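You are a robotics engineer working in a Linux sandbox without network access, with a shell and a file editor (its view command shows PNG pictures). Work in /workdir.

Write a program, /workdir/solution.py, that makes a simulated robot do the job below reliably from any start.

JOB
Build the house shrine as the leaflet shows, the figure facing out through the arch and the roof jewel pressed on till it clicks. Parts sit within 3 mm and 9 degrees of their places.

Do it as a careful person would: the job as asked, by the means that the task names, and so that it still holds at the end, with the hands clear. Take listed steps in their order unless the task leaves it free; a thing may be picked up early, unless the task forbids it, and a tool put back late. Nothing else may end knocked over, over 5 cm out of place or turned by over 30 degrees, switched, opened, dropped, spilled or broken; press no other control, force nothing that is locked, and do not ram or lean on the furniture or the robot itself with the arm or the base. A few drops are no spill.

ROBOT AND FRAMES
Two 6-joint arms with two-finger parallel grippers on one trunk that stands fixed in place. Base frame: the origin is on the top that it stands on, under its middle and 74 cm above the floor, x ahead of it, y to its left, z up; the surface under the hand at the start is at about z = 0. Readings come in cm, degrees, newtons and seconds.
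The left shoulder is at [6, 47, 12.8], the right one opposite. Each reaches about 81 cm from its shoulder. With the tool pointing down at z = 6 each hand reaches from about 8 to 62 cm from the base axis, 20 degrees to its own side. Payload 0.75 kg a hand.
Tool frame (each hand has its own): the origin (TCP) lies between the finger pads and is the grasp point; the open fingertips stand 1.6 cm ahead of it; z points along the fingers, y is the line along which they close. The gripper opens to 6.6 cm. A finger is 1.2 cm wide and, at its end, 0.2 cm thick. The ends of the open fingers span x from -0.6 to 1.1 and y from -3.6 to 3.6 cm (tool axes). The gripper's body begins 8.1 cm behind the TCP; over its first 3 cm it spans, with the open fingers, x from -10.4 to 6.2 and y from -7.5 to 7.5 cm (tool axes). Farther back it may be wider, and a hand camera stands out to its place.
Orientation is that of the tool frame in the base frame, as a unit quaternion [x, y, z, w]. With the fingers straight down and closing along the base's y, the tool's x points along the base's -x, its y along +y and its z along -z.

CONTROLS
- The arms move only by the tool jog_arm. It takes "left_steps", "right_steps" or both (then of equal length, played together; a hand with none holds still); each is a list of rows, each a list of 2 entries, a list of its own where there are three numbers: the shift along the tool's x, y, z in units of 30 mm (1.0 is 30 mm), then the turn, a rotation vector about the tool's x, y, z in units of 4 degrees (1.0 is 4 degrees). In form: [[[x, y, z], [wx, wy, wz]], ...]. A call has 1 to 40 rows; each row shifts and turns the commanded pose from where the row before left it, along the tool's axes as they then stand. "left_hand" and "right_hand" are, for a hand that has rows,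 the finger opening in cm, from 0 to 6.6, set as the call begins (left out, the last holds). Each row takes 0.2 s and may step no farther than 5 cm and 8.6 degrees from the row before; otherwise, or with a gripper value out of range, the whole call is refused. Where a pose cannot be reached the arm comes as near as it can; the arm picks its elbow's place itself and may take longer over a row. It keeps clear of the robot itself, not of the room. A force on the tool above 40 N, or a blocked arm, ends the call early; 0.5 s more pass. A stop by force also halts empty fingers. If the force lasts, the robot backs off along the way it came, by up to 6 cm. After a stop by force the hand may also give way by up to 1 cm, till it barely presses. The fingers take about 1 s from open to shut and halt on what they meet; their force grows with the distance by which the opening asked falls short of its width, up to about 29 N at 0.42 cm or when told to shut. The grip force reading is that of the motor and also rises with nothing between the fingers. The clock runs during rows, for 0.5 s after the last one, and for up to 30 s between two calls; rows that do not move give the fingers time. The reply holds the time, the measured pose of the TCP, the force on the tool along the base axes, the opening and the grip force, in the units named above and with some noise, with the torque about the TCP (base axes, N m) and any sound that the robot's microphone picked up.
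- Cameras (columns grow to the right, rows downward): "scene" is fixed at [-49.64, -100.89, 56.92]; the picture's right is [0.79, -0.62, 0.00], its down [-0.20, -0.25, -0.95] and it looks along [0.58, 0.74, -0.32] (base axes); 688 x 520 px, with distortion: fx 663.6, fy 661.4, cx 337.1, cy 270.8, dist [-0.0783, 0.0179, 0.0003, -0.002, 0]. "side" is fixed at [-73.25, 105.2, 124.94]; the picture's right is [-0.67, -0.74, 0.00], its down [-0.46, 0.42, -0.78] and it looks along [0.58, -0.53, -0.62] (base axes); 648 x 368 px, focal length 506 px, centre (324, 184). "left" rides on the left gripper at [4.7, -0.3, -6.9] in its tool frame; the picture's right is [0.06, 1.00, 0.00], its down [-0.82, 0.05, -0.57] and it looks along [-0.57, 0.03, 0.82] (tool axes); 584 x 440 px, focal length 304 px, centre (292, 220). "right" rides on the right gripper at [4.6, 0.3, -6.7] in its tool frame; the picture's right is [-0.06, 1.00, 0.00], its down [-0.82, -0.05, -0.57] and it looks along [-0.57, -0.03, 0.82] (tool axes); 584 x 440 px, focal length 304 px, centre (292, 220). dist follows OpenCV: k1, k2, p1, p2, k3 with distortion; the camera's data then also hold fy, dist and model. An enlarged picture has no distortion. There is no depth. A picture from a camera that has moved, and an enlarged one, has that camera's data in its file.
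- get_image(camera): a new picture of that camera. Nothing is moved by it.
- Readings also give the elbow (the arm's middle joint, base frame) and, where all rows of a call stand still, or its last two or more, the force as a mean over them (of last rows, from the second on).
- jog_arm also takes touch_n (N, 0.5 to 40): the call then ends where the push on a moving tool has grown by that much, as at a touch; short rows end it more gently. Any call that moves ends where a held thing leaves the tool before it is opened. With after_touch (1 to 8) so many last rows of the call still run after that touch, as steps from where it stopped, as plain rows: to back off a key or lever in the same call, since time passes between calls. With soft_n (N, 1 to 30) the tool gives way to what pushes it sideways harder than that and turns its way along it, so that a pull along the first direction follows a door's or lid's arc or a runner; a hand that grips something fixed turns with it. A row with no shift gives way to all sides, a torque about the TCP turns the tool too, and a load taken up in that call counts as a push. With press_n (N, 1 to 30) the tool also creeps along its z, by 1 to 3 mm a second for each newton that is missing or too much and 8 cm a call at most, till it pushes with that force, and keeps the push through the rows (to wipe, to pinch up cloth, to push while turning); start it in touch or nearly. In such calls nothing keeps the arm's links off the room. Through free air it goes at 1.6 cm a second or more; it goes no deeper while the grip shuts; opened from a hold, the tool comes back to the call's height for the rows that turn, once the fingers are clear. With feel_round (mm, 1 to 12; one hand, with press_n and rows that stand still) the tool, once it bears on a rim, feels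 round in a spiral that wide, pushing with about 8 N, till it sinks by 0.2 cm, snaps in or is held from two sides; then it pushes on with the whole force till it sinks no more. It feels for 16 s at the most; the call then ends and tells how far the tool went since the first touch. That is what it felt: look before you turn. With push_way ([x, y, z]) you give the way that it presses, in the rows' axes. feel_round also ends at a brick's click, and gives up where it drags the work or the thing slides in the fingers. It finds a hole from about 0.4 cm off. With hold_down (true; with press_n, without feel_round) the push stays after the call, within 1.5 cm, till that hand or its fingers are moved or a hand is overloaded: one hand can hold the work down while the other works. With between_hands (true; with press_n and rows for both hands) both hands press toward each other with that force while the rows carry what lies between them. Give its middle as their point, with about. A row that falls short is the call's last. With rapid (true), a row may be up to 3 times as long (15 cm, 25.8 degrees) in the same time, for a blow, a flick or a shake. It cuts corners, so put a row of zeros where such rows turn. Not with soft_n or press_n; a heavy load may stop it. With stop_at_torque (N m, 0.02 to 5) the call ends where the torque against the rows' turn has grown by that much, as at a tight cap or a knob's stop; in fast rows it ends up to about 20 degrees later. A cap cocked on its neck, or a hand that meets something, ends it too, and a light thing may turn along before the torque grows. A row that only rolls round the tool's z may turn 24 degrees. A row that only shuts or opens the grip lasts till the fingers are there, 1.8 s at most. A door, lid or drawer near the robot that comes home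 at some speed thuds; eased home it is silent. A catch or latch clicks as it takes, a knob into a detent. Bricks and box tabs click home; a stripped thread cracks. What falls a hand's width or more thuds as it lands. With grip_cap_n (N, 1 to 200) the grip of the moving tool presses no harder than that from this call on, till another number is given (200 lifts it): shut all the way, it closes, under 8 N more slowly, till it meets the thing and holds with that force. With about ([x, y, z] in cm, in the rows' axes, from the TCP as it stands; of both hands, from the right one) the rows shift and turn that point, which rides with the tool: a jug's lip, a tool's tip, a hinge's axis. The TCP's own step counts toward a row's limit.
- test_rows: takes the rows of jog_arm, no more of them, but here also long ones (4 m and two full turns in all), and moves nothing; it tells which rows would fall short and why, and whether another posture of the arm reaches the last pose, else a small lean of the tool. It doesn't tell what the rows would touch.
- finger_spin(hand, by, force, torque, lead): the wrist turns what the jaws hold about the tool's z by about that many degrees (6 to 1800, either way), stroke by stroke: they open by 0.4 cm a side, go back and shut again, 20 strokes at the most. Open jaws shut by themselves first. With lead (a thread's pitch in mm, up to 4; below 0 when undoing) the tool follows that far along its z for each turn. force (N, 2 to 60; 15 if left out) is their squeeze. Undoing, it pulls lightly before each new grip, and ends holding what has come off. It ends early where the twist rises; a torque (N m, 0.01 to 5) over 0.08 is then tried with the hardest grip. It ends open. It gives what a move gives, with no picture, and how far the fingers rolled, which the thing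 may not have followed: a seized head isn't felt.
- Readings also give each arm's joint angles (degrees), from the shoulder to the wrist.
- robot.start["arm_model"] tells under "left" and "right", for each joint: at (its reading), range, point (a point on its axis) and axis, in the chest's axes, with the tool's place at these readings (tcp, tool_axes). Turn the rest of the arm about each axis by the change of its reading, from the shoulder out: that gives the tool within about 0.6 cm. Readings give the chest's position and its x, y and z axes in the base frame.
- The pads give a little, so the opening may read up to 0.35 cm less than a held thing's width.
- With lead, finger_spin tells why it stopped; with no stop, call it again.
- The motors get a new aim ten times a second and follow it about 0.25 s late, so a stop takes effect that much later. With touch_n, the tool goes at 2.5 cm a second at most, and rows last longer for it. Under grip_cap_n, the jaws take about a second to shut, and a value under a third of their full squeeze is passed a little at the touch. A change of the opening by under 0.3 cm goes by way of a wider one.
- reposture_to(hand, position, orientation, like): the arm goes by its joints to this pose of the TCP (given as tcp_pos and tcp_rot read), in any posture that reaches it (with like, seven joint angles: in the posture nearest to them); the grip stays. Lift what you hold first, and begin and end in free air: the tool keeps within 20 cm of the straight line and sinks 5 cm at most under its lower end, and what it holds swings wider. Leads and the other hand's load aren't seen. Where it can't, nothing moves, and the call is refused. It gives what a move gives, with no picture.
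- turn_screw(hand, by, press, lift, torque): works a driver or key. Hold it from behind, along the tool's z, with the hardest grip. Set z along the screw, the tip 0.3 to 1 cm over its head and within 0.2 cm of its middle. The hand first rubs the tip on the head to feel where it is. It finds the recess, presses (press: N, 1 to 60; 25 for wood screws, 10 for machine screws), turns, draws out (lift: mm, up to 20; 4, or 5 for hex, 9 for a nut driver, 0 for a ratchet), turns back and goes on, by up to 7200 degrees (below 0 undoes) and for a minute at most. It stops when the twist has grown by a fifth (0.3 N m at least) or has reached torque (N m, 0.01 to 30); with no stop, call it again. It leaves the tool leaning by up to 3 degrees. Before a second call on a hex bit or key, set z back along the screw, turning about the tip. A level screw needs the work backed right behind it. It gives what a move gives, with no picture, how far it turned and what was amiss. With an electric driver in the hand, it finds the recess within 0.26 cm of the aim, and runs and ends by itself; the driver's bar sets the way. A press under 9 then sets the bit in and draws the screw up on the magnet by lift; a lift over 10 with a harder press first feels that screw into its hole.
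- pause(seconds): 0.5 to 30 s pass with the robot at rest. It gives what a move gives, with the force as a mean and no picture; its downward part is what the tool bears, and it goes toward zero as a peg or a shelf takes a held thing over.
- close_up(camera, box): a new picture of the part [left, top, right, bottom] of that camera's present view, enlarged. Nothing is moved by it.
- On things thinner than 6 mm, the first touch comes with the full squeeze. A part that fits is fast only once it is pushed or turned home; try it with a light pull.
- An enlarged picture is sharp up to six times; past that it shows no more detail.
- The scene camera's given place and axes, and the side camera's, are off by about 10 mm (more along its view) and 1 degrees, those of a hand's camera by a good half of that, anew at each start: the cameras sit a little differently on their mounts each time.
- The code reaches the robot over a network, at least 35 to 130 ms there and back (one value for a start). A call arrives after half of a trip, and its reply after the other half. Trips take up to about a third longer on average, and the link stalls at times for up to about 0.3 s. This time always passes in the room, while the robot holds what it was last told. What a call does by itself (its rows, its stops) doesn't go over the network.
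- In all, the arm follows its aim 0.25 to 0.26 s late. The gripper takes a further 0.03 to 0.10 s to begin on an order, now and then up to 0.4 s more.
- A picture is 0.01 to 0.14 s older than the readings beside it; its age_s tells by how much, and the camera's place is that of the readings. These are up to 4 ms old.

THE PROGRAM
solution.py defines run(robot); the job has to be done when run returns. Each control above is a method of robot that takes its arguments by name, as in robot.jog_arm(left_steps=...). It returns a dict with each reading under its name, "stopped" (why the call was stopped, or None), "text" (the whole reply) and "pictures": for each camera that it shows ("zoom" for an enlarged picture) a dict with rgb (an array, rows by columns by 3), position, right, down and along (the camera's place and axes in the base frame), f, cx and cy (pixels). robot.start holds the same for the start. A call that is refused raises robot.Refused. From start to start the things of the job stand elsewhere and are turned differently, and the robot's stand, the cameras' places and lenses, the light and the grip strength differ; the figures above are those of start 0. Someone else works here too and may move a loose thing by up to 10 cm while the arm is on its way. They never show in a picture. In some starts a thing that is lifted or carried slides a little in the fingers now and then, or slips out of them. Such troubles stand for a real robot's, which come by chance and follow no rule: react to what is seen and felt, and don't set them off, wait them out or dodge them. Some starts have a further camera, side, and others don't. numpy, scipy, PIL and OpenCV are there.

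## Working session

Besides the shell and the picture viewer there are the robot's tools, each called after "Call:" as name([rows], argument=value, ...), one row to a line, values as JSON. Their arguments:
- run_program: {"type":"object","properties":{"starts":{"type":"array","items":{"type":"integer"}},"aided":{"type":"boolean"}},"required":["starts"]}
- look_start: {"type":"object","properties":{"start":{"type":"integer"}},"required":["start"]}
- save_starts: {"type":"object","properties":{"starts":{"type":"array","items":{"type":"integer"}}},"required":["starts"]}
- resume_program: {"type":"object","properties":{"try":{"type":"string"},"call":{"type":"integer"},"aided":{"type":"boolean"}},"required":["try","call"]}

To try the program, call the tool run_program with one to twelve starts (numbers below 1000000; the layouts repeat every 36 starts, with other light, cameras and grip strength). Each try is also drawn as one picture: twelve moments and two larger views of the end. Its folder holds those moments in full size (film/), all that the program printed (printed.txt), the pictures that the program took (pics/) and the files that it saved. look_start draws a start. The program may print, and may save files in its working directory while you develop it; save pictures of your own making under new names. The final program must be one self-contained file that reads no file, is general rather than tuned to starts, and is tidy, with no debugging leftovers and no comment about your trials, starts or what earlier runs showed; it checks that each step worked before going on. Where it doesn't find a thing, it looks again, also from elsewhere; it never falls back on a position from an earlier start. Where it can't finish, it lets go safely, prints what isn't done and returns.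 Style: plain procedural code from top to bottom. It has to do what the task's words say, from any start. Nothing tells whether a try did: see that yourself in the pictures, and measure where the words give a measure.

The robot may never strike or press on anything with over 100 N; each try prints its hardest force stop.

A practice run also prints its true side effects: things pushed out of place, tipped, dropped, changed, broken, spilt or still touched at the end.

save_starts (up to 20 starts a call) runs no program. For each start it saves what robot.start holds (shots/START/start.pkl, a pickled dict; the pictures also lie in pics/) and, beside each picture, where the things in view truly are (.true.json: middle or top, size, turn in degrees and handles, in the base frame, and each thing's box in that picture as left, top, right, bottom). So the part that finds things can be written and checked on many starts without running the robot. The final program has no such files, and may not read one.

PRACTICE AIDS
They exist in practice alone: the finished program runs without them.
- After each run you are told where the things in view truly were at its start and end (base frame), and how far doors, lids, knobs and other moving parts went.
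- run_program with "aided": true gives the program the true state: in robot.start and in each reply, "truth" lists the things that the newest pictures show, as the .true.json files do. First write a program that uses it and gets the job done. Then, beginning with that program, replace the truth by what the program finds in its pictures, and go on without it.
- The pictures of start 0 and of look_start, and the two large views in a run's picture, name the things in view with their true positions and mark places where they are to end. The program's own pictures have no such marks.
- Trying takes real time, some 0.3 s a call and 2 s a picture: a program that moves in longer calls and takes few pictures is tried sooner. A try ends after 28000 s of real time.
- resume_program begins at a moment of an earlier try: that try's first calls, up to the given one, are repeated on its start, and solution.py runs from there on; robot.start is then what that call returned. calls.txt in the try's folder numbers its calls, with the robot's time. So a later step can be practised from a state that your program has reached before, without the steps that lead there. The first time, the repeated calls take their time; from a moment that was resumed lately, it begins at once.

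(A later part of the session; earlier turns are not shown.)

```bash
cd /workdir && cat src/a_geom.py src/b_kin.py src/e_arm.py
```

```text
from collections import namedtuple
from itertools import product

import cv2
import numpy as np
from scipy.linalg import block_diag
from scipy.sparse.csgraph import dijkstra
from scipy.spatial import ConvexHull
from scipy.spatial.distance import cdist
from scipy.spatial.transform import Rotation


# ---------------------------------------------------------------- poses (4x4, cm)

def pose(p=(0, 0, 0), R=None):
    T = np.eye(4)
    T[:3, 3] = p
    if R is not None:
        T[:3, :3] = R
    return T


def rot(axis, degrees):
    return Rotation.from_euler(axis, degrees, degrees=True).as_matrix()


def from_vec(v):
    return cv2.Rodrigues(np.asarray(v, float))[0]


def to_vec(R):
    return Rotation.from_matrix(R).as_rotvec()


def flat(x, y, z=0.0, yaw=0.0):
    return pose((x, y, z), rot('z', yaw))


def inv(T):
    return pose(-T[:3, :3].T @ T[:3, 3], T[:3, :3].T)


def apply(T, points):
    return np.asarray(points, float) @ T[:3, :3].T + T[:3, 3]


def nudge(T, step):
    """The pose shifted by step[:3] and turned about its origin by step[3:] (outer axes)."""
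    return pose(T[:3, 3] + step[:3], from_vec(step[3:]) @ T[:3, :3])


def moved(T, shift):
    return pose(shift) @ T


def raised(T, height):
    return moved(T, (0, 0, height))


def between(A, B):
    """The step that nudges A onto B."""
    return np.r_[B[:3, 3] - A[:3, 3], to_vec(B[:3, :3] @ A[:3, :3].T)]


def yaw_of(T):
    return np.degrees(np.arctan2(T[1, 0] - T[0, 1], T[0, 0] + T[1, 1]))


def level(T):
    return flat(T[0, 3], T[1, 3], 0, yaw_of(T))


def lean_of(T):
    return np.degrees(np.arccos(np.clip(T[2, 2], -1, 1)))


def wrap(degrees, period=360.0):
    return (degrees + period / 2) % period - period / 2


def unit(v):
    v = np.asarray(v, float)
    return v / (np.linalg.norm(v, axis=-1, keepdims=True) + 1e-12)


def norm(v):
    return float(np.linalg.norm(v))


# ---------------------------------------------------------------- convex solids

def solid(points, stuff, creases=True):
    """A convex piece of one material: its planes, and its edges with the faces beside them."""
    points = np.asarray(points, float)
    hull = ConvexHull(points)
    planes, face = np.unique(np.round(hull.equations, 5) + 0.0, axis=0, return_inverse=True)
    face = face.ravel()
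    edges = []
    for i, triangle in enumerate(hull.simplices):
        for k, j in enumerate(hull.neighbors[i]):
            if i < j and planes[face[i], :3] @ planes[face[j], :3] < 0.9999:
                edges.append((triangle[(k + 1) % 3], triangle[(k + 2) % 3], face[i], face[j]))
    edges = np.array(edges)
    bend = np.sum(planes[edges[:, 2], :3] * planes[edges[:, 3], :3], axis=1)
    return dict(points=points, planes=planes, edges=edges, stuff=stuff, sharp=(bend < 0.6) & creases, round=False)


def stack(levels, stuff, x=0.0, y=0.0, creases=True):
    """A rectangular piece from its (half width, half depth, height) levels."""
    return solid([(x + i * a, y + j * b, z) for a, b, z in levels for i in (-1, 1) for j in (-1, 1)], stuff, creases)


def box(a, b, z0, z1, stuff, x=0.0, y=0.0, creases=True):
    return stack([(a, b, z0), (a, b, z1)], stuff, x, y, creases)


def turned(profile, stuff, x=0.0, y=0.0, squash=1.0, creases=False):
    """A round piece from its (radius, height) profile."""
    angles = np.arange(24) * np.pi / 12
    points = [(x + r * np.cos(a), y + squash * r * np.sin(a), z) for r, z in profile for a in angles]
    return dict(solid(points, stuff, creases), round=(x, y, squash) == (0, 0, 1))


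def sheet(outline, half, stuff, creases=True):
    """A plate in the x-z plane from the right half of its outline."""
    return solid([(i * x, j * half, z) for x, z in outline for i in (-1, 1) for j in (-1, 1)], stuff, creases)


def joined(parts):
    """One model from several, each with its pose."""
    return [dict(piece, points=apply(T, piece['points']), planes=piece['planes'] @ inv(T), round=False) for model, T in parts for piece in model]


# ---------------------------------------------------------------- arm kinematics (degrees)

SIDE = dict(left=1.0, right=-1.0)
SHOULDER = {h: np.array([6.0, 47.0 * s, 12.8]) for h, s in SIDE.items()}
UPPER, CRANK, FORE, HAND = 30.0, 5.955, 30.0, 19.98
JOINTS = [0, 1, 3, 4, 5, 6]
LOWEST = np.array([-170, -95, 26, -170, 12, -171.0])
HIGHEST = np.array([170, 66, 165, 170, 122, 171.0])


def turn_y(a):
    c, s = np.cos(a), np.sin(a)
    return np.array([[c, 0, s], [0, 1, 0], [-s, 0, c]])


def turn_z(a):
    c, s = np.cos(a), np.sin(a)
    return np.array([[c, -s, 0], [s, c, 0], [0, 0, 1]])


def chain(h, q):
    """The tool's pose, and each joint's axis and a point on it."""
    a, sign = np.radians(q), -SIDE[h]
    R0 = turn_z(sign * a[0])
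    R1 = R0 @ turn_y(a[1])
    R2 = R1 @ turn_y(a[2])
    R3 = R2 @ turn_z(sign * a[3])
    R4 = R3 @ turn_y(a[4])
    elbow = SHOULDER[h] + R1 @ (CRANK, 0, UPPER)
    wrist = elbow + R2[:, 2] * FORE
    axes = np.array([sign * R0[:, 2], R0[:, 1], R0[:, 1], sign * R2[:, 2], R3[:, 1], sign * R4[:, 2]])
    points = np.array([SHOULDER[h], SHOULDER[h], elbow, wrist, wrist, wrist])
    return pose(wrist + R4[:, 2] * HAND, R4 @ turn_z(sign * a[5])), axes, points


def forward(h, q):
    return chain(h, q)[0]


def jacobian(h, q):
    """The tool's shift (cm) and turn (radians) for one degree of each joint."""
    T, axes, points = chain(h, q)
    return np.radians(np.vstack([np.cross(axes, T[:3, 3] - points).T, axes.T]))


def inverse(h, T):
    """Joint angles for a tool pose, or for an array of them; the elbow comes out straight where a pose is too far."""
    x, y, z = np.moveaxis(T[..., :3, 3] - HAND * T[..., :3, 2] - SHOULDER[h], -1, 0)
    upper, crank, sign = np.hypot(UPPER, CRANK), np.arctan2(CRANK, UPPER), -SIDE[h]
    bend = np.arccos(np.clip((x * x + y * y + z * z - upper ** 2 - FORE ** 2) / (2 * upper * FORE), -1, 1))
    lift = np.arctan2(np.hypot(x, y), z) - np.arctan2(FORE * np.sin(bend), upper + FORE * np.cos(bend))
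    waist, (a, b, c) = np.arctan2(y, x), np.moveaxis(T[..., :3, :3], (-2, -1), (0, 1))
    a, b = np.cos(waist) * a + np.sin(waist) * b, np.cos(waist) * b - np.sin(waist) * a
    a, c = np.cos(lift + bend) * a - np.sin(lift + bend) * c, np.sin(lift + bend) * a + np.cos(lift + bend) * c
    return np.degrees(np.stack([sign * waist, lift - crank, bend + crank, sign * np.arctan2(b[2], a[2]),
                                np.arccos(np.clip(c[2], -1, 1)), sign * np.arctan2(c[1], -c[0])], -1))


def slack(q):
    """Degrees to the nearest end of the joint ranges that the program uses."""
    return np.minimum(q - LOWEST, HIGHEST - q).min(-1)


def aim(yaw, tilt=0.0):
    """Fingers down, the camera facing yaw; tilt swings the fingertips that way."""
    return turn_z(np.radians(yaw)) @ turn_y(np.radians(180.0 - tilt))


# ---------------------------------------------------------------- moving the arms and taking pictures

NOMINAL = {h: SHOULDER[h].copy() for h in SIDE}
BAND = np.array([0.15, 0.6, 0.35, 0.15, 0.25, 0.12])
WIDE = 6.6
DETAIL = 30.0  # pixels to a cm in enlarged pictures
ARM = {h: dict(offset=np.zeros(6), held=None, white=None) for h in SIDE}
LINK = dict(robot=None, reply=None)


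class Trouble(Exception):
    """A step did not go as planned."""


def other(h):
    return 'right' if h == 'left' else 'left'


def read_pose(reply, h):
    return pose(reply[h + '_tcp_pos'], Rotation.from_quat(reply[h + '_tcp_rot']).as_matrix())


def take_in(reply):
    LINK['reply'] = reply
    for h, arm in ARM.items():
        arm['q'] = inverse(h, moved(read_pose(reply, h), SHOULDER[h] - NOMINAL[h])) + arm['offset']
        arm['gap'] = reply[h + '_finger_gap']
        arm['tool'] = forward(h, arm['q'])


def connect(robot):
    LINK['robot'] = robot
    take_in(robot.start)
    for h, arm in ARM.items():
        picture = robot.start['pictures'][h]
        axes = Rotation.from_matrix(np.c_[picture['right'], picture['down'], picture['along']]).as_matrix()
        arm['mount'] = inv(arm['tool']) @ pose(picture['position'], axes)
        arm['lens'] = dict(f=picture['f'], c=np.array([picture['cx'], picture['cy']]), size=np.array(picture['rgb'].shape[1::-1]))
        arm['command'] = arm['q'].copy()


def send(h, commands, rest=0, **options):
    """Play joint commands as rows, then rest for some rows. Tells why the arm was stopped, if it was."""
    arm = ARM[h]
    poses = [forward(h, q - arm['offset']) for q in [arm['command']] + list(commands)]
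    steps = [inv(a) @ b for a, b in zip(poses, poses[1:])] + [np.eye(4)] * rest
    rows = [[(s[:3, 3] / 3).tolist(), (np.degrees(to_vec(s[:3, :3])) / 4).tolist()] for s in steps]
    for first in range(0, len(rows), 40):
        take_in(LINK['robot'].jog_arm(**{h + '_steps': rows[first:first + 40]}, **options))
        if LINK['reply']['stopped']:
            arm['command'] = arm['q'].copy()
            return LINK['reply']['stopped']
    if len(commands):
        arm['command'] = commands[-1]
    return None


def led(h, path):
    """Commands for a path that run ahead of it by each joint's friction."""
    arm = ARM[h]
    lead, commands = np.clip(arm['command'] - arm['q'], -BAND, BAND), []
    for a, b in zip([arm['q']] + list(path), path):
        lead = np.clip(lead + 4 * (b - a), -BAND, BAND)
        commands.append(b + lead)
    return commands


def paced(h, path, pace):
    """The rows of a path of joint angles, speeding up and slowing down gently; pace is the share of full speed."""
    path = np.array(path)
    fine = np.concatenate([np.linspace(a, b, 2 + int(np.abs(b - a).max() / 3))[:-1] for a, b in zip(path, path[1:])] + [path[-1:]])
    poses = [forward(h, q) for q in fine]
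    steps = np.array([between(a, b) for a, b in zip(poses, poses[1:])])
    cost = np.max([np.linalg.norm(steps[:, :3], axis=1) / 4.0, np.degrees(np.linalg.norm(steps[:, 3:], axis=1)) / 7.2,
                   np.abs(np.diff(fine, axis=0)).max(1) / 9], axis=0) / pace
    along = np.r_[0, np.cumsum(cost)]
    count = int(np.ceil(along[-1])) + 2
    speed = np.minimum(np.minimum(np.arange(1, count + 1), np.arange(count, 0, -1)) / 3, 1)
    at = np.cumsum(speed) / speed.sum() * along[-1]
    return list(np.array([np.interp(at, along, joint) for joint in fine.T]).T)


def follow(h, legs, rest=2, pace=1.0, **options):
    """Run through legs of joint angles in free air, one after another."""
    arm, rows = ARM[h], []
    arm['command'] = arm['q'] + np.clip(arm['command'] - arm['q'], -BAND, BAND)
    for leg in legs:
        rows += paced(h, [rows[-1] if rows else arm['q']] + list(leg), pace)
    stopped = send(h, led(h, rows), rest, **options)
    if stopped:
        raise Trouble('the %s arm was stopped: %s' % (h, stopped))
    arm['command'] = arm['q'] + np.clip(arm['command'] - arm['q'], -BAND, BAND)


def straight(h, A, B):
    """Joint angles along the straight way from one tool pose to another."""
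    step = between(A, B)
    count = 1 + int(max(norm(step[:3]), np.degrees(norm(step[3:])) / 3))
    return [inverse(h, nudge(A, step * (i + 1) / count)) for i in range(count)]


def set_gap(h, gap, rest=4, **options):
    send(h, [], rest, **{h + '_hand': float(np.clip(gap, 0, WIDE))}, **options)


def whiteness(image):
    """The colour of the grey table."""
    a = image[::3, ::3].reshape(-1, 3).astype(np.float32)
    grey = (np.ptp(a, axis=1) < 0.3 * a.mean(1)) & (a.mean(1) > 70) & (a.mean(1) < 200)
    return np.median(a[grey], axis=0) if grey.sum() > 500 else np.float32(COLOURS['table'])


def camera(h, q=None):
    arm = ARM[h]
    return dict(arm['lens'], T=(arm['tool'] if q is None else forward(h, q)) @ arm['mount'])


def look(h, points=None):
    """A picture of the hand's camera, enlarged round the points if there are any."""
    arm, picture = ARM[h], None
    if points is not None:
        size, far = arm['lens']['size'], norm(np.mean(points, axis=0) - camera(h)['T'][:3, 3])
        uv = np.clip(project(camera(h), points), 0, size)
        half = size * max(np.max((np.ptp(uv, axis=0) + 16) / size), arm['lens']['f'] / (DETAIL * far), 0.2) / 2
        if half[0] < 0.46 * size[0]:
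            middle = np.clip((uv.min(0) + uv.max(0)) / 2, half, size - half)
            box_ = [int(round(v)) for v in np.r_[middle - half, middle + half]]
            picture = LINK['robot'].close_up(camera=h, box=box_)['pictures']['zoom']
    if picture is None:
        picture = LINK['robot'].get_image(camera=h)['pictures'][h]
    image = picture['rgb']
    return dict(camera(h), f=picture['f'], c=np.array([picture['cx'], picture['cy']]), img=image, layers={}, arm=h,
                read=arm['q'] - arm['offset'], gap=arm['gap'], hand=[(fingers(arm['gap']), arm['tool'])], partner=ARM[other(h)]['q'].copy(),
                white=whiteness(image) if arm['white'] is None else arm['white'])
```

```bash
cd /workdir && cat src/c_vision.py src/d_models.py
```

```text
# ---------------------------------------------------------------- fitting models to pictures

COLOURS = dict(table=(125, 122, 116), red=(175, 55, 45), pit=(95, 25, 22), gold=(200, 150, 45), tan=(175, 145, 95),
               brown=(52, 40, 38), robe=(120, 52, 32), slate=(58, 58, 62), black=(32, 30, 30), paper=(200, 196, 190))
STUFFS = list(COLOURS)
KINDS = np.array([3, 0, 0, 1, 1, 2, 0, 2, 2, 3])
OPPONENT = np.array([[0.25, 0.25, 0.25], [1.0, -1.0, 0.0], [0.4, 0.4, -0.8]], np.float32)
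SHADES = np.array([COLOURS[s] for s in STUFFS]) @ OPPONENT.T
RECENT = []


def project(view, points):
    c = (np.asarray(points, float) - view['T'][:3, 3]) @ view['T'][:3, :3]
    return c[..., :2] / np.maximum(c[..., 2:], 0.3) * view['f'] + view['c']


def rays(view, pixels):
    d = (np.asarray(pixels, float) - view['c']) / view['f']
    return np.concatenate([d, np.ones(d.shape[:-1] + (1,))], -1) @ view['T'][:3, :3].T


def on_level(view, pixels, z):
    d = rays(view, pixels)
    return view['T'][:3, 3] + d * (z - view['T'][2, 3]) / np.minimum(d[..., 2:], -1e-3)


def cast(view, pixels, scene):
    """What each pixel shows of the scene, a list of (model, pose): depth, entry, material, normal."""
    d = rays(view, pixels)
    depth, owner = np.full(len(d), 1e3), np.full(len(d), -1)
    stuff, normal = np.zeros(len(d), int), np.zeros((len(d), 3))
    for n, (model, T) in enumerate(scene):
        eye = apply(inv(T), view['T'][:3, 3])
        for piece in model:
            uv = project(view, apply(T, piece['points']))
            near = np.flatnonzero(np.all((pixels >= uv.min(0)) & (pixels <= uv.max(0)), axis=1))
            if not len(near):
                continue
            N = piece['planes'][:, :3]
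            rate = d[near] @ T[:3, :3] @ N.T
            t = -(N @ eye + piece['planes'][:, 3]) / np.where(np.abs(rate) < 1e-9, 1e-9, rate)
            entry = np.where(rate < 0, t, -1e9)
            first = entry.max(1)
            hit = (first < np.where(rate >= 0, t, 1e9).min(1)) & (first > 0) & (first < depth[near])
            i = near[hit]
            depth[i], owner[i], stuff[i] = first[hit], n, STUFFS.index(piece['stuff'])
            normal[i] = N[entry.argmax(1)[hit]] @ T[:3, :3].T
    return depth, owner, stuff, normal


def outline(view, model, T, others=(), spacing=5.0):
    """Points along the model's visible edges, with their picture normals and the colour step expected there."""
    eye = apply(inv(T), view['T'][:3, 3])
    ends, source = [], []
    for n, piece in enumerate(model):
        front = piece['planes'][:, :3] @ eye + piece['planes'][:, 3] > 0
        e = piece['edges']
        e = e[(front[e[:, 2]] != front[e[:, 3]]) | (front[e[:, 2]] & piece['sharp'])]
        ends.append(piece['points'][e[:, :2]])
        source.append(np.c_[np.full(len(e), n), e[:, :2]])
    ends, source = np.concatenate(ends), np.concatenate(source)
    uv = project(view, apply(T, ends))
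    length = np.linalg.norm(uv[:, 1] - uv[:, 0], axis=1)
    count = np.diff(np.r_[0, np.round(np.cumsum(np.minimum(length, 1500) / spacing))]).astype(int)
    edge = np.repeat(np.arange(len(ends)), count)
    t = (np.arange(len(edge)) - np.repeat(np.cumsum(count) - count, count) + 0.5) / count[edge]
    points = ends[edge, 0] + t[:, None] * (ends[edge, 1] - ends[edge, 0])
    across = unit(uv[edge, 1] - uv[edge, 0])[:, ::-1] * (1, -1)
    world = apply(T, points)
    at = project(view, world)
    far = (world - view['T'][:3, 3]) @ view['T'][:3, 2]
    keep = np.flatnonzero(np.all((at > 4) & (at < np.array(view['img'].shape[1::-1]) - 5), axis=1) & (far > 1))
    points, across, at, far, edge, t = (a[keep] for a in (points, across, at, far, edge, t))
    scene = [(model, T)] + list(others)
    depth, owner, stuff, normal = (a.reshape((4, len(at)) + a.shape[1:]) for a in cast(
        view, np.concatenate([at + k * across for k in (-0.4, 0.4, -3, 3)]), scene))
    hidden = (depth[:2] < far - 0.25).any(0) | ((owner > 0) & (depth < far - 0.25)).any(0)
    own = ((owner[:2] == 0) & (np.abs(depth[:2] - far) < 0.6)).any(0)
    differs = (stuff[0] != stuff[1]) | (np.sum(normal[0] * normal[1], axis=1) < 0.7)
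    keep = ~hidden & own & differs
    step, kinds = SHADES[stuff[1]] - SHADES[stuff[0]], KINDS[stuff[:2].T]
    round_ = np.array([piece['round'] for piece in model])[source[edge, 0]]
    return dict(points=points[keep], across=across[keep], step=step[keep], kinds=kinds[keep], round=round_[keep], source=source[edge][keep], t=t[keep])


def cached(view, key, make):
    """A picture derived from the view; the latest few are kept."""
    if key not in view['layers']:
        view['layers'][key] = make()
        RECENT.append((view['layers'], key))
        if len(RECENT) > 14:
            layers, old = RECENT.pop(0)
            layers.pop(old, None)
    return view['layers'][key]


def layer(view, blur):
    """The picture in opponent colours, smoothed."""
    return cached(view, blur, lambda: cv2.GaussianBlur(view['img'].astype(np.float32) @ OPPONENT.T, (0, 0), blur))


def sample(image, pixels):
    pixels = (pixels - 0.5).astype(np.float32)
    return cv2.remap(image, pixels[..., 0], pixels[..., 1], cv2.INTER_LINEAR, borderMode=cv2.BORDER_REPLICATE)


def edge_strength(view, marks, at, reach):
    """How much each place along each normal looks like the expected edge, from 0 to 1."""
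    stride = max(0.5, reach / 16)
    offsets = np.arange(-reach - stride, reach + 1.5 * stride, stride)
    line = at[:, None] + offsets[None, :, None] * marks['across'][:, None]
    image = layer(view, 0.8 if stride < 1 else 1.5)
    side = marks['across'][:, None, ::-1] * (1.5, -1.5)
    profile = (sample(image, line) + sample(image, line + side) + sample(image, line - side)) / 3
    slope = (profile[:, 2:] - profile[:, :-2]) / (2 * stride) / (profile[:, :, 0].mean(1) + 25)[:, None, None]
    known = np.linalg.norm(marks['step'], axis=1) > 1
    size = np.linalg.norm(slope, axis=2)
    agree = np.einsum('nsk,nk->ns', slope, unit(marks['step'])) / (size + 1e-6)
    raw = size * np.where(known[:, None], np.clip(0.25 + 1.25 * agree, 0.1, 1), 0.7)
    return offsets[1:-1], raw


def match(view, marks, T, reach):
    """For each mark, the offset of the likeliest edge within reach, and a weight."""
    at = project(view, apply(T, marks['points']))
    offsets, raw = edge_strength(view, marks, at, reach)
    peak = np.zeros(raw.shape, bool)
    peak[:, 1:-1] = (raw[:, 1:-1] >= raw[:, :-2]) & (raw[:, 1:-1] > raw[:, 2:])
    score = peak * raw / (raw + 0.05) * np.exp(-0.5 * (offsets / (0.8 * reach)) ** 2)
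    i, k = np.arange(len(at)), np.clip(score.argmax(1), 1, len(offsets) - 2)
    a, b, c = raw[i, k - 1], raw[i, k], raw[i, k + 1]
    offset = offsets[k] + np.clip(0.5 * (a - c) / np.minimum(a - 2 * b + c, -1e-9), -1, 1) * (offsets[1] - offsets[0])
    weight = peak[i, k] * np.clip((b - 0.008) / 0.03, 0, 1)
    return at + offset[:, None] * marks['across'], weight


def pixel_rates(view, points, across, centre):
    """How far points move along their picture normals for a shift of their body and a turn about centre."""
    R = view['T'][:3, :3]
    c = (points - view['T'][:3, 3]) @ R
    g = np.c_[across, -np.sum(across * c[:, :2], axis=1) / c[:, 2]] * (view['f'] / c[:, 2:]) @ R.T
    return np.c_[g, np.cross(points - centre, g)]


def spread(shift, turn, axes=np.eye(3), lever=(0, 0, 0)):
    """The covariance of a pose known to so many cm and degrees, along and about axes that lie at lever from its origin."""
    A = np.kron(np.eye(2), axes)
    A[:3, 3:] = np.cross(lever, axes.T).T
    return A @ np.diag(np.r_[np.broadcast_to(shift, 3), np.radians(np.broadcast_to(turn, 3))] ** 2) @ A.T


def body(model, T, doubt):
    """A model to be fitted, with the guess at its pose and that guess's covariance."""
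    return dict(model=model, T=T, guess=T, doubt=doubt, share=0.0)


def scenery(bodies, but=None):
    return [(b['model'], b['T']) for b in bodies if b is not but]


def move_view(view, M):
    view['T'], view['hand'] = M @ view['T'], [(model, M @ T) for model, T in view['hand']]


def fit(views, bodies, others=(), pivot=None, reaches=(6, 4, 3, 2.5)):
    """Refine the bodies' poses on the edges of the views; with a pivot, the cameras give a little about it.
    Each body is told the share of its edges that was found. Gives the covariance of all poses."""
    count = len(bodies) + len(views) * (pivot is not None)
    cameras = [body(None, pose(pivot), spread(0.15, 0.35)) for _ in range(count - len(bodies))]
    prior = block_diag(*[np.linalg.inv(b['doubt']) for b in bodies + cameras])
    for reach in reaches:
        found = []
        for (i, b), (j, view) in product(enumerate(bodies), enumerate(views)):
            marks = outline(view, b['model'], b['T'], scenery(bodies, b) + list(others) + view['hand'])
            if len(marks['t']) > 5:
                found.append((i, j, marks) + match(view, marks, b['T'], reach))
        for _ in range(4):
            H, g = prior.copy(), prior @ np.concatenate([between(b['T'], b['guess']) for b in bodies + cameras])
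            tally = np.zeros((len(bodies), len(views), 2))
            for i, j, marks, target, weight in found:
                points = apply(bodies[i]['T'], marks['points'])
                miss = np.sum((target - project(views[j], points)) * marks['across'], axis=1)
                J = np.zeros((len(miss), count, 6))
                J[:, i] = pixel_rates(views[j], points, marks['across'], bodies[i]['T'][:3, 3])
                axis = bodies[i]['T'][:3, 2]
                J[:, i, 3:] -= np.outer(marks['round'] * (J[:, i, 3:] @ axis), axis)
                if cameras:
                    J[:, len(bodies) + j] = -pixel_rates(views[j], points, marks['across'], pivot)
                J, w = J.reshape(len(miss), -1), weight / (1 + (miss / (0.3 * reach)) ** 2) ** 2 / (1.0 + 0.02 * len(miss))
                H, g = H + J.T @ (J * w[:, None]), g + J.T @ (w * miss)
                tally[i, j] = np.sum(weight * (np.abs(miss) < 1.5)), len(miss)
            for n, (b, step) in enumerate(zip(bodies + cameras, np.linalg.solve(H, g).reshape(-1, 6))):
                b['T'], before = nudge(b['T'], step), b['T']
                if n >= len(bodies):
                    move_view(views[n - len(bodies)], b['T'] @ inv(before))
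    for b, counts in zip(bodies, tally):
        b['share'], b['counts'] = counts[:, 0].sum() / max(counts[:, 1].sum(), 10), counts
    return np.linalg.inv(H)


def ramp(x, low, high):
    return np.clip((x - low) / (high - low), 0, 1)


def sharp_tints(view):
    r, g, b = cv2.split(cv2.GaussianBlur(view['img'].astype(np.float32), (0, 0), 0.7) / view['white'])
    warm, sunny = (r - g) / (r + g + 0.25), (g - b) / (g + b + 0.25)
    lit = ramp(r, 0.36, 0.5)
    red = ramp(warm, 0.08, 0.16) * ramp(warm - 0.8 * sunny, -0.02, 0.04) * lit
    yellow = ramp(sunny, 0.05, 0.11) * (lit - red)
    dark = ramp(-(r + g + b) / 3, -0.66, -0.46) * (1 - red - yellow)
    return cv2.merge([red, yellow, dark, ramp(b, 0.9, 1.6)])


def tints(view, blur):
    """How reddish, yellowish, dark and bright each pixel is."""
    return cached(view, ('tints', blur), lambda: cv2.GaussianBlur(cached(view, 'tints', lambda: sharp_tints(view)), (0, 0), blur))


def agreement(view, marks, T, steps, width):
    """For each step of the pose, how well the tints on both sides of the outline suit the model."""
    use = np.flatnonzero(marks['kinds'][:, 0] != marks['kinds'][:, 1])
    use = use[::1 + len(use) // 140]
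    if not len(use):
        return np.zeros(len(steps))
    arms = marks['points'][use] @ T[:3, :3].T
    turns = Rotation.from_rotvec(steps[:, 3:]).as_matrix()
    at = project(view, arms @ turns.transpose(0, 2, 1) + (T[:3, 3] + steps[:, :3])[:, None])
    image, across = tints(view, round(width * 0.5, 1)), marks['across'][use] * width
    wanted = np.eye(4)[marks['kinds'][use]] * (1, 1, 1, 0)
    change = sample(image, at + across) - sample(image, at - across)
    inside = np.all((at > 0) & (at < view['img'].shape[1::-1]), axis=2)
    wanted = wanted[:, 1] - wanted[:, 0]
    return np.mean(inside * np.einsum('hnk,nk->hn', change, wanted) / np.abs(wanted).sum(1), axis=1)


def search(views, b, others=(), widths=(6, 4, 2.5, 2)):
    """Move a body to the pose near its guess whose outline best suits the tints."""
    dice = np.random.default_rng(0)
    root, prior = np.linalg.cholesky(b['doubt']).T, np.linalg.inv(b['doubt'])
    steps = dice.normal(size=(2500, 6)) @ root * 1.2
    for n, width in enumerate(widths):
        T, here = b['T'], between(b['guess'], b['T'])
        score = np.mean([agreement(v, outline(v, b['model'], T, list(others) + v['hand']), T, steps - here, width)
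                         for v in views], axis=0)
        order = np.argsort(0.004 * np.sum(steps @ prior * steps, axis=1) - score)[:20]
        b['T'], b['suits'], elite = nudge(b['guess'], steps[order[0]]), score[order[0]], steps[order]
        steps = np.r_[elite, np.repeat(elite, 40, axis=0) + dice.normal(size=(800, 6)) @ root * 0.35 * 0.55 ** n]


def locate(views, model, guess, doubt, others=()):
    """Search for a model near a guess, then fit it. Gives the body."""
    b = dict(body(model, guess, doubt), views=[dict(view) for view in views])
    search(views, b, others)
    fit(b['views'], [b], others, b['T'][:3, 3] if len(views) > 1 else None)
    return b


def likeness(view, model, T, others):
    """How well a posed model explains the edges and the tints of a picture."""
    scene, size = list(others) + view['hand'], np.array(view['img'].shape[1::-1])
    marks = outline(view, model, T, scene, 3)
    if len(marks['t']) < 6:
        return 0.0
    at = project(view, apply(T, marks['points']))
    edges = edge_strength(view, marks, at, 1.5)[1].max(1)
    pixels = np.stack(np.meshgrid(*np.linspace(*np.clip([at.min(0) - 6, at.max(0) + 6], 1, size - 1), 32).T), -1)
    _, owner, stuff, _ = cast(view, pixels.reshape(-1, 2), [(model, T)] + scene)
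    wrong = np.abs(sample(tints(view, 1.0), pixels).reshape(-1, 4) - np.eye(4)[KINDS[stuff]]) @ (2, 4, 0, 0)
    return np.mean(edges / (edges + 0.03)) - np.mean(wrong * (owner == 0))


def recognise(views, model, guess, doubt, yaws, others=()):
    """Locate a model at each of several turns about its own axis; gives the likeliest body."""
    first = locate(views, model, guess, doubt, others)
    if len(yaws) == 1:
        return first
    doubt = spread(np.minimum(np.sqrt(np.diag(doubt)[:3]), 0.25), (0.3, 0.3, 5))
    found = [locate(views, model, first['T'] @ flat(0, 0, 0, yaw), doubt, others) for yaw in yaws]
    best = max(found, key=lambda b: sum(likeness(view, model, b['T'], others) for view in b['views']))
    best['guess'] = best['T']
    fit(best['views'], [best], others, best['T'][:3, 3] if len(views) > 1 else None, (4, 4, 3, 2.5))
    return best


# ---------------------------------------------------------------- shapes of the gripper and of the kit

def fingers(gap, whole=True):
    """The fingers in the tool frame; their tapered ends alone, or with the part next to the camera."""
    pieces = []
    for s in (-1, 1):
        ends = [(x, s * (gap / 2 + y), 1.6) for x in (-0.223, 0.77) for y in (0.0, 0.165)]
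        ends += [(x, s * (gap / 2 + y), -3.0) for x in (-1.787, 1.721) for y in (0.412, 2.075)]
        pieces.append(solid(ends, 'black', False))
        if whole:
            roots = [(x, s * (gap / 2 + y), z) for x0, x1, y0, y1, z in
                     ((-1.8, 1.7, 0.4, 2.1, -2.9), (-2.6, 2.45, 0.45, 2.5, -4.2), (-2.6, 2.45, 0.5, 2.9, -5.6))
                     for x in (x0, x1) for y in (y0, y1)]
            pieces.append(solid(roots, 'black', False))
    return pieces


def pit(a, b, z, x=0.0, y=0.0):
    return box(a, b, z - 0.004, z + 0.004, 'pit', x, y)


def peg(a, top, z0, z1, z2, x=0.0, y=0.0):
    return stack([(a, a, z0), (a, a, z1), (top, top, z2)], 'tan', x, y)


def limb(a, b, radius, stuff):
    """A rod with round ends."""
    ball = unit([(i, j, k) for i in (-1, 0, 1) for j in (-1, 0, 1) for k in (-1, 0, 1) if i or j or k]) * radius
    return solid(np.r_[ball + a, ball + b], stuff, False)


def eave(i, j):
    """An upturned corner of the roof."""
    points = [(8.2, 8.2, 0.6), (8.2, 8.2, 1.45), (5, 5, 0), (5, 5, 1.65), (8.13, 5, 0), (5, 8.13, 0), (8.13, 5, 0.75), (5, 8.13, 0.75)]
    return solid(np.array(points) * (i, j, 1), 'slate', False)


DECK, PEG = 2.4, 2.7
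CORNERS = [(-1, 1), (1, 1), (-1, -1), (1, -1)]
PANEL = [(3.7, 0), (3.95, 0.25), (3.95, 11.55), (3.7, 11.8)]
SHAPES = dict(
    base=[box(7.5, 9.8, 0, 1.15, 'black'), box(7.1, 9.4, 1.15, DECK, 'red'), pit(1.03, 0.28, DECK, 0, 5.7), peg(0.47, 0.33, DECK, 3.1, 3.3, 0, PEG)]
    + [pit(0.53, 0.53, DECK, 4.5 * i, 3 + 4.5 * j) for i, j in CORNERS]
    + [turned([(r, DECK - 0.004), (r, DECK + 0.004)], 'pit', x, -6.9) for r, x in ((1.25, -5), (1.35, 0), (1.25, 5))],
    halo=[sheet([(1.3, 1.27), (2.0, 2.7), (2.55, 4), (2.75, 5.9), (2.6, 7.3), (2.3, 8.1), (1.3, 9.6), (0.02, 11.2)], 0.25, 'gold', False),
          box(1.27, 0.35, 1, 1.27, 'gold'), stack([(0.88, 0.13, 0), (0.98, 0.23, 0.1), (0.98, 0.23, 1)], 'gold')],
    lotus=[turned([(1.8, 0), (1.8, 0.3)], 'gold'), turned([(1.8, 0.3), (2.2, 0.84), (2.11, 1.7)], 'gold', creases=True), peg(0.39, 0.27, 1.7, 2.38, 2.6)],
    figure=[turned(profile, 'robe', squash=0.8) for profile in (
        [(1.6, 0), (1.4, 2)], [(1.4, 2), (1.55, 3.9), (1.43, 5.03), (0.82, 5.66)], [(0.85, 5.6), (0.89, 6.37), (0.68, 7.02), (0.2, 7.43)])]
    + [box(0.14, 0.1, 0.55, 3.3, 'gold', 0, -1.25, False), turned([(0.15, 5.7), (0.44, 6.0), (0.44, 6.57), (0.15, 6.92)], 'tan', 0, -0.53, 0.75)]
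    + [limb(a, (1.35 * s, -0.82, 3.36), 0.37, 'robe') for s in (-1, 1) for a in ((1.2 * s, -0.32, 4.7), (0, -1.46, 3.88))],
    post=[box(0.2875, 0.2875, 1, 13, 'red', 0.6125 * i, 0.6125 * j) for i, j in CORNERS]
    + [box(0.5, 0.5, 1, 13, 'red'), peg(0.35, 0.15, 13, 13.55, 14), peg(0.48, 0.36, 1, 0.25, 0)],
    plain=[sheet(PANEL, 0.25, 'brown')], lattice=[sheet(PANEL, 0.25, 'tan')],
    arch=[solid([(s * x, y, z) for x, z in PANEL + [(2.75, 0), (2.75, 11.8)] for y in (-0.25, 0.25)], 'gold') for s in (-1, 1)]
    + [box(2.75, 0.25, 0, 0.85, 'gold'), box(2.75, 0.25, 10.3, 11.8, 'gold')],
    bowl=[turned([(1.19, 0), (1.29, 0.1), (1.29, 0.8)], 'brown'), turned([(1.46, 2.796), (1.46, 2.804)], 'black'),
          turned([(1.29, 0.8), (1.9, 1.3), (2.0, 1.7), (2.0, 2.6), (1.91, 2.8)], 'brown')],
    candlestick=[turned([(1.11, 0), (1.19, 0.08), (1.19, 0.87), (0.59, 1.28)], 'brown'), turned([(0.59, 1.28), (0.59, 3.55)], 'brown'),
                 turned([(0.59, 2.97), (0.78, 3.29), (0.59, 3.55)], 'brown'), turned([(0.59, 3.55), (0.99, 4.09), (0.99, 4.34)], 'brown'),
                 turned([(0.49, 4.34), (0.49, 6.19), (0.1, 6.4)], 'red')],
    lid=[turned([(1.3, 0), (1.4, 0.1), (1.4, 0.62)], 'gold'), turned([(1.9, 0.62), (1.9, 0.89), (1.34, 1.38), (0.62, 1.7)], 'gold'),
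         turned([(0.62, 1.7), (0.62, 2.63), (0.29, 2.91)], 'gold')],
    ceiling=[stack([(5.6, 5.6, 0), (6.2, 6.2, 0.6), (6.2, 6.2, 1)], 'red'), peg(1.5, 1.3, 1, 2.15, 2.4)]
    + [pit(0.4, 0.4, z, 4.5 * i, 4.5 * j) for i, j in CORNERS for z in (0, 1)],
    roof=[stack([(a, b, 0), (a, b, 0.72), (min(a, 4.7), min(b, 4.7), 1.8)], 'slate', creases=False) for a, b in ((8.13, 5), (5, 8.13))]
    + [stack([(4.7, 4.7, 1.8), (1.68, 1.68, 3.8)], 'slate', creases=False), box(1.68, 1.68, 3.8, 5.12, 'gold'),
       turned([(0.26, 5.12), (0.26, 5.85), (0.16, 6.0)], 'gold')] + [eave(i, j) for i, j in CORNERS],
    jewel=[turned([(0.8, 0), (0.8, 0.3)], 'gold'), turned([(0.8, 0.3), (1.05, 0.8), (1.14, 1.4), (1.0, 2.0), (0.5, 2.6), (0.07, 3.3)], 'gold')],
    rack=[box(4.63, 10.76, 0, 1.8, 'tan')], holder=[box(9.85, 2.9, 0, 2, 'tan')], leaflet=[box(0.05, 21.07, 0, 30.1, 'paper')])

# Rough solids for keeping clear: half width, half depth, bottom, top, corner radius.
BLOCKS = dict(
    base=[(7.5, 9.8, 0, DECK, 0)], halo=[(2.75, 0.35, 1, 8.5, 0), (1.4, 0.35, 0, 11.2, 0)], lotus=[(2.2, 2.2, 0, 1.7, 2.2), (0.4, 0.4, 0, 2.6, 0)],
    figure=[(1.7, 1.5, 0, 5.6, 1.2), (0.9, 0.9, 0, 7.4, 0.9)], post=[(0.9, 0.9, 1, 13, 0), (0.4, 0.4, 0, 14, 0)],
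    plain=[(3.95, 0.25, 0, 11.8, 0)], lattice=[(3.95, 0.25, 0, 11.8, 0)], arch=[(3.95, 0.25, 0, 11.8, 0)],
    bowl=[(2, 2, 0, 2.8, 2)], candlestick=[(1.2, 1.2, 0, 1.2, 1.2), (1, 1, 0, 4.4, 1), (0.5, 0.5, 0, 6.4, 0.5)],
    lid=[(1.9, 1.9, 0, 1.4, 1.9), (0.65, 0.65, 0, 3, 0.65)], ceiling=[(6.2, 6.2, 0, 1, 0), (1.5, 1.5, 0, 2.4, 0)],
    roof=[(8.2, 8.2, 0, 1.5, 0), (4, 4, 0, 3, 0), (1.7, 1.7, 0, 5.1, 0), (0.3, 0.3, 0, 6, 0.3)], jewel=[(1.15, 1.15, 0, 3.3, 1.15)],
    rack=[(4.7, 10.8, 0, 1.8, 0)], holder=[(9.9, 2.9, 0, 2, 0)], leaflet=[(0.3, 21.2, 0, 30.2, 0)])

# How the parts stand in the rack, in the holder and on the base.
STORED = dict(
    rack={'halo': flat(0, -8.92, 1), 'plain': flat(0, -4.38, 0.6), 'lattice 1': flat(0, 0.03, 0.6), 'arch': flat(0, 4.43, 0.6),
          'lattice 2': flat(0, 8.84, 0.6)},
    holder={'post %d' % (n + 1): flat(5 * n - 7.5, 0, 1) for n in range(4)}, base={})
```

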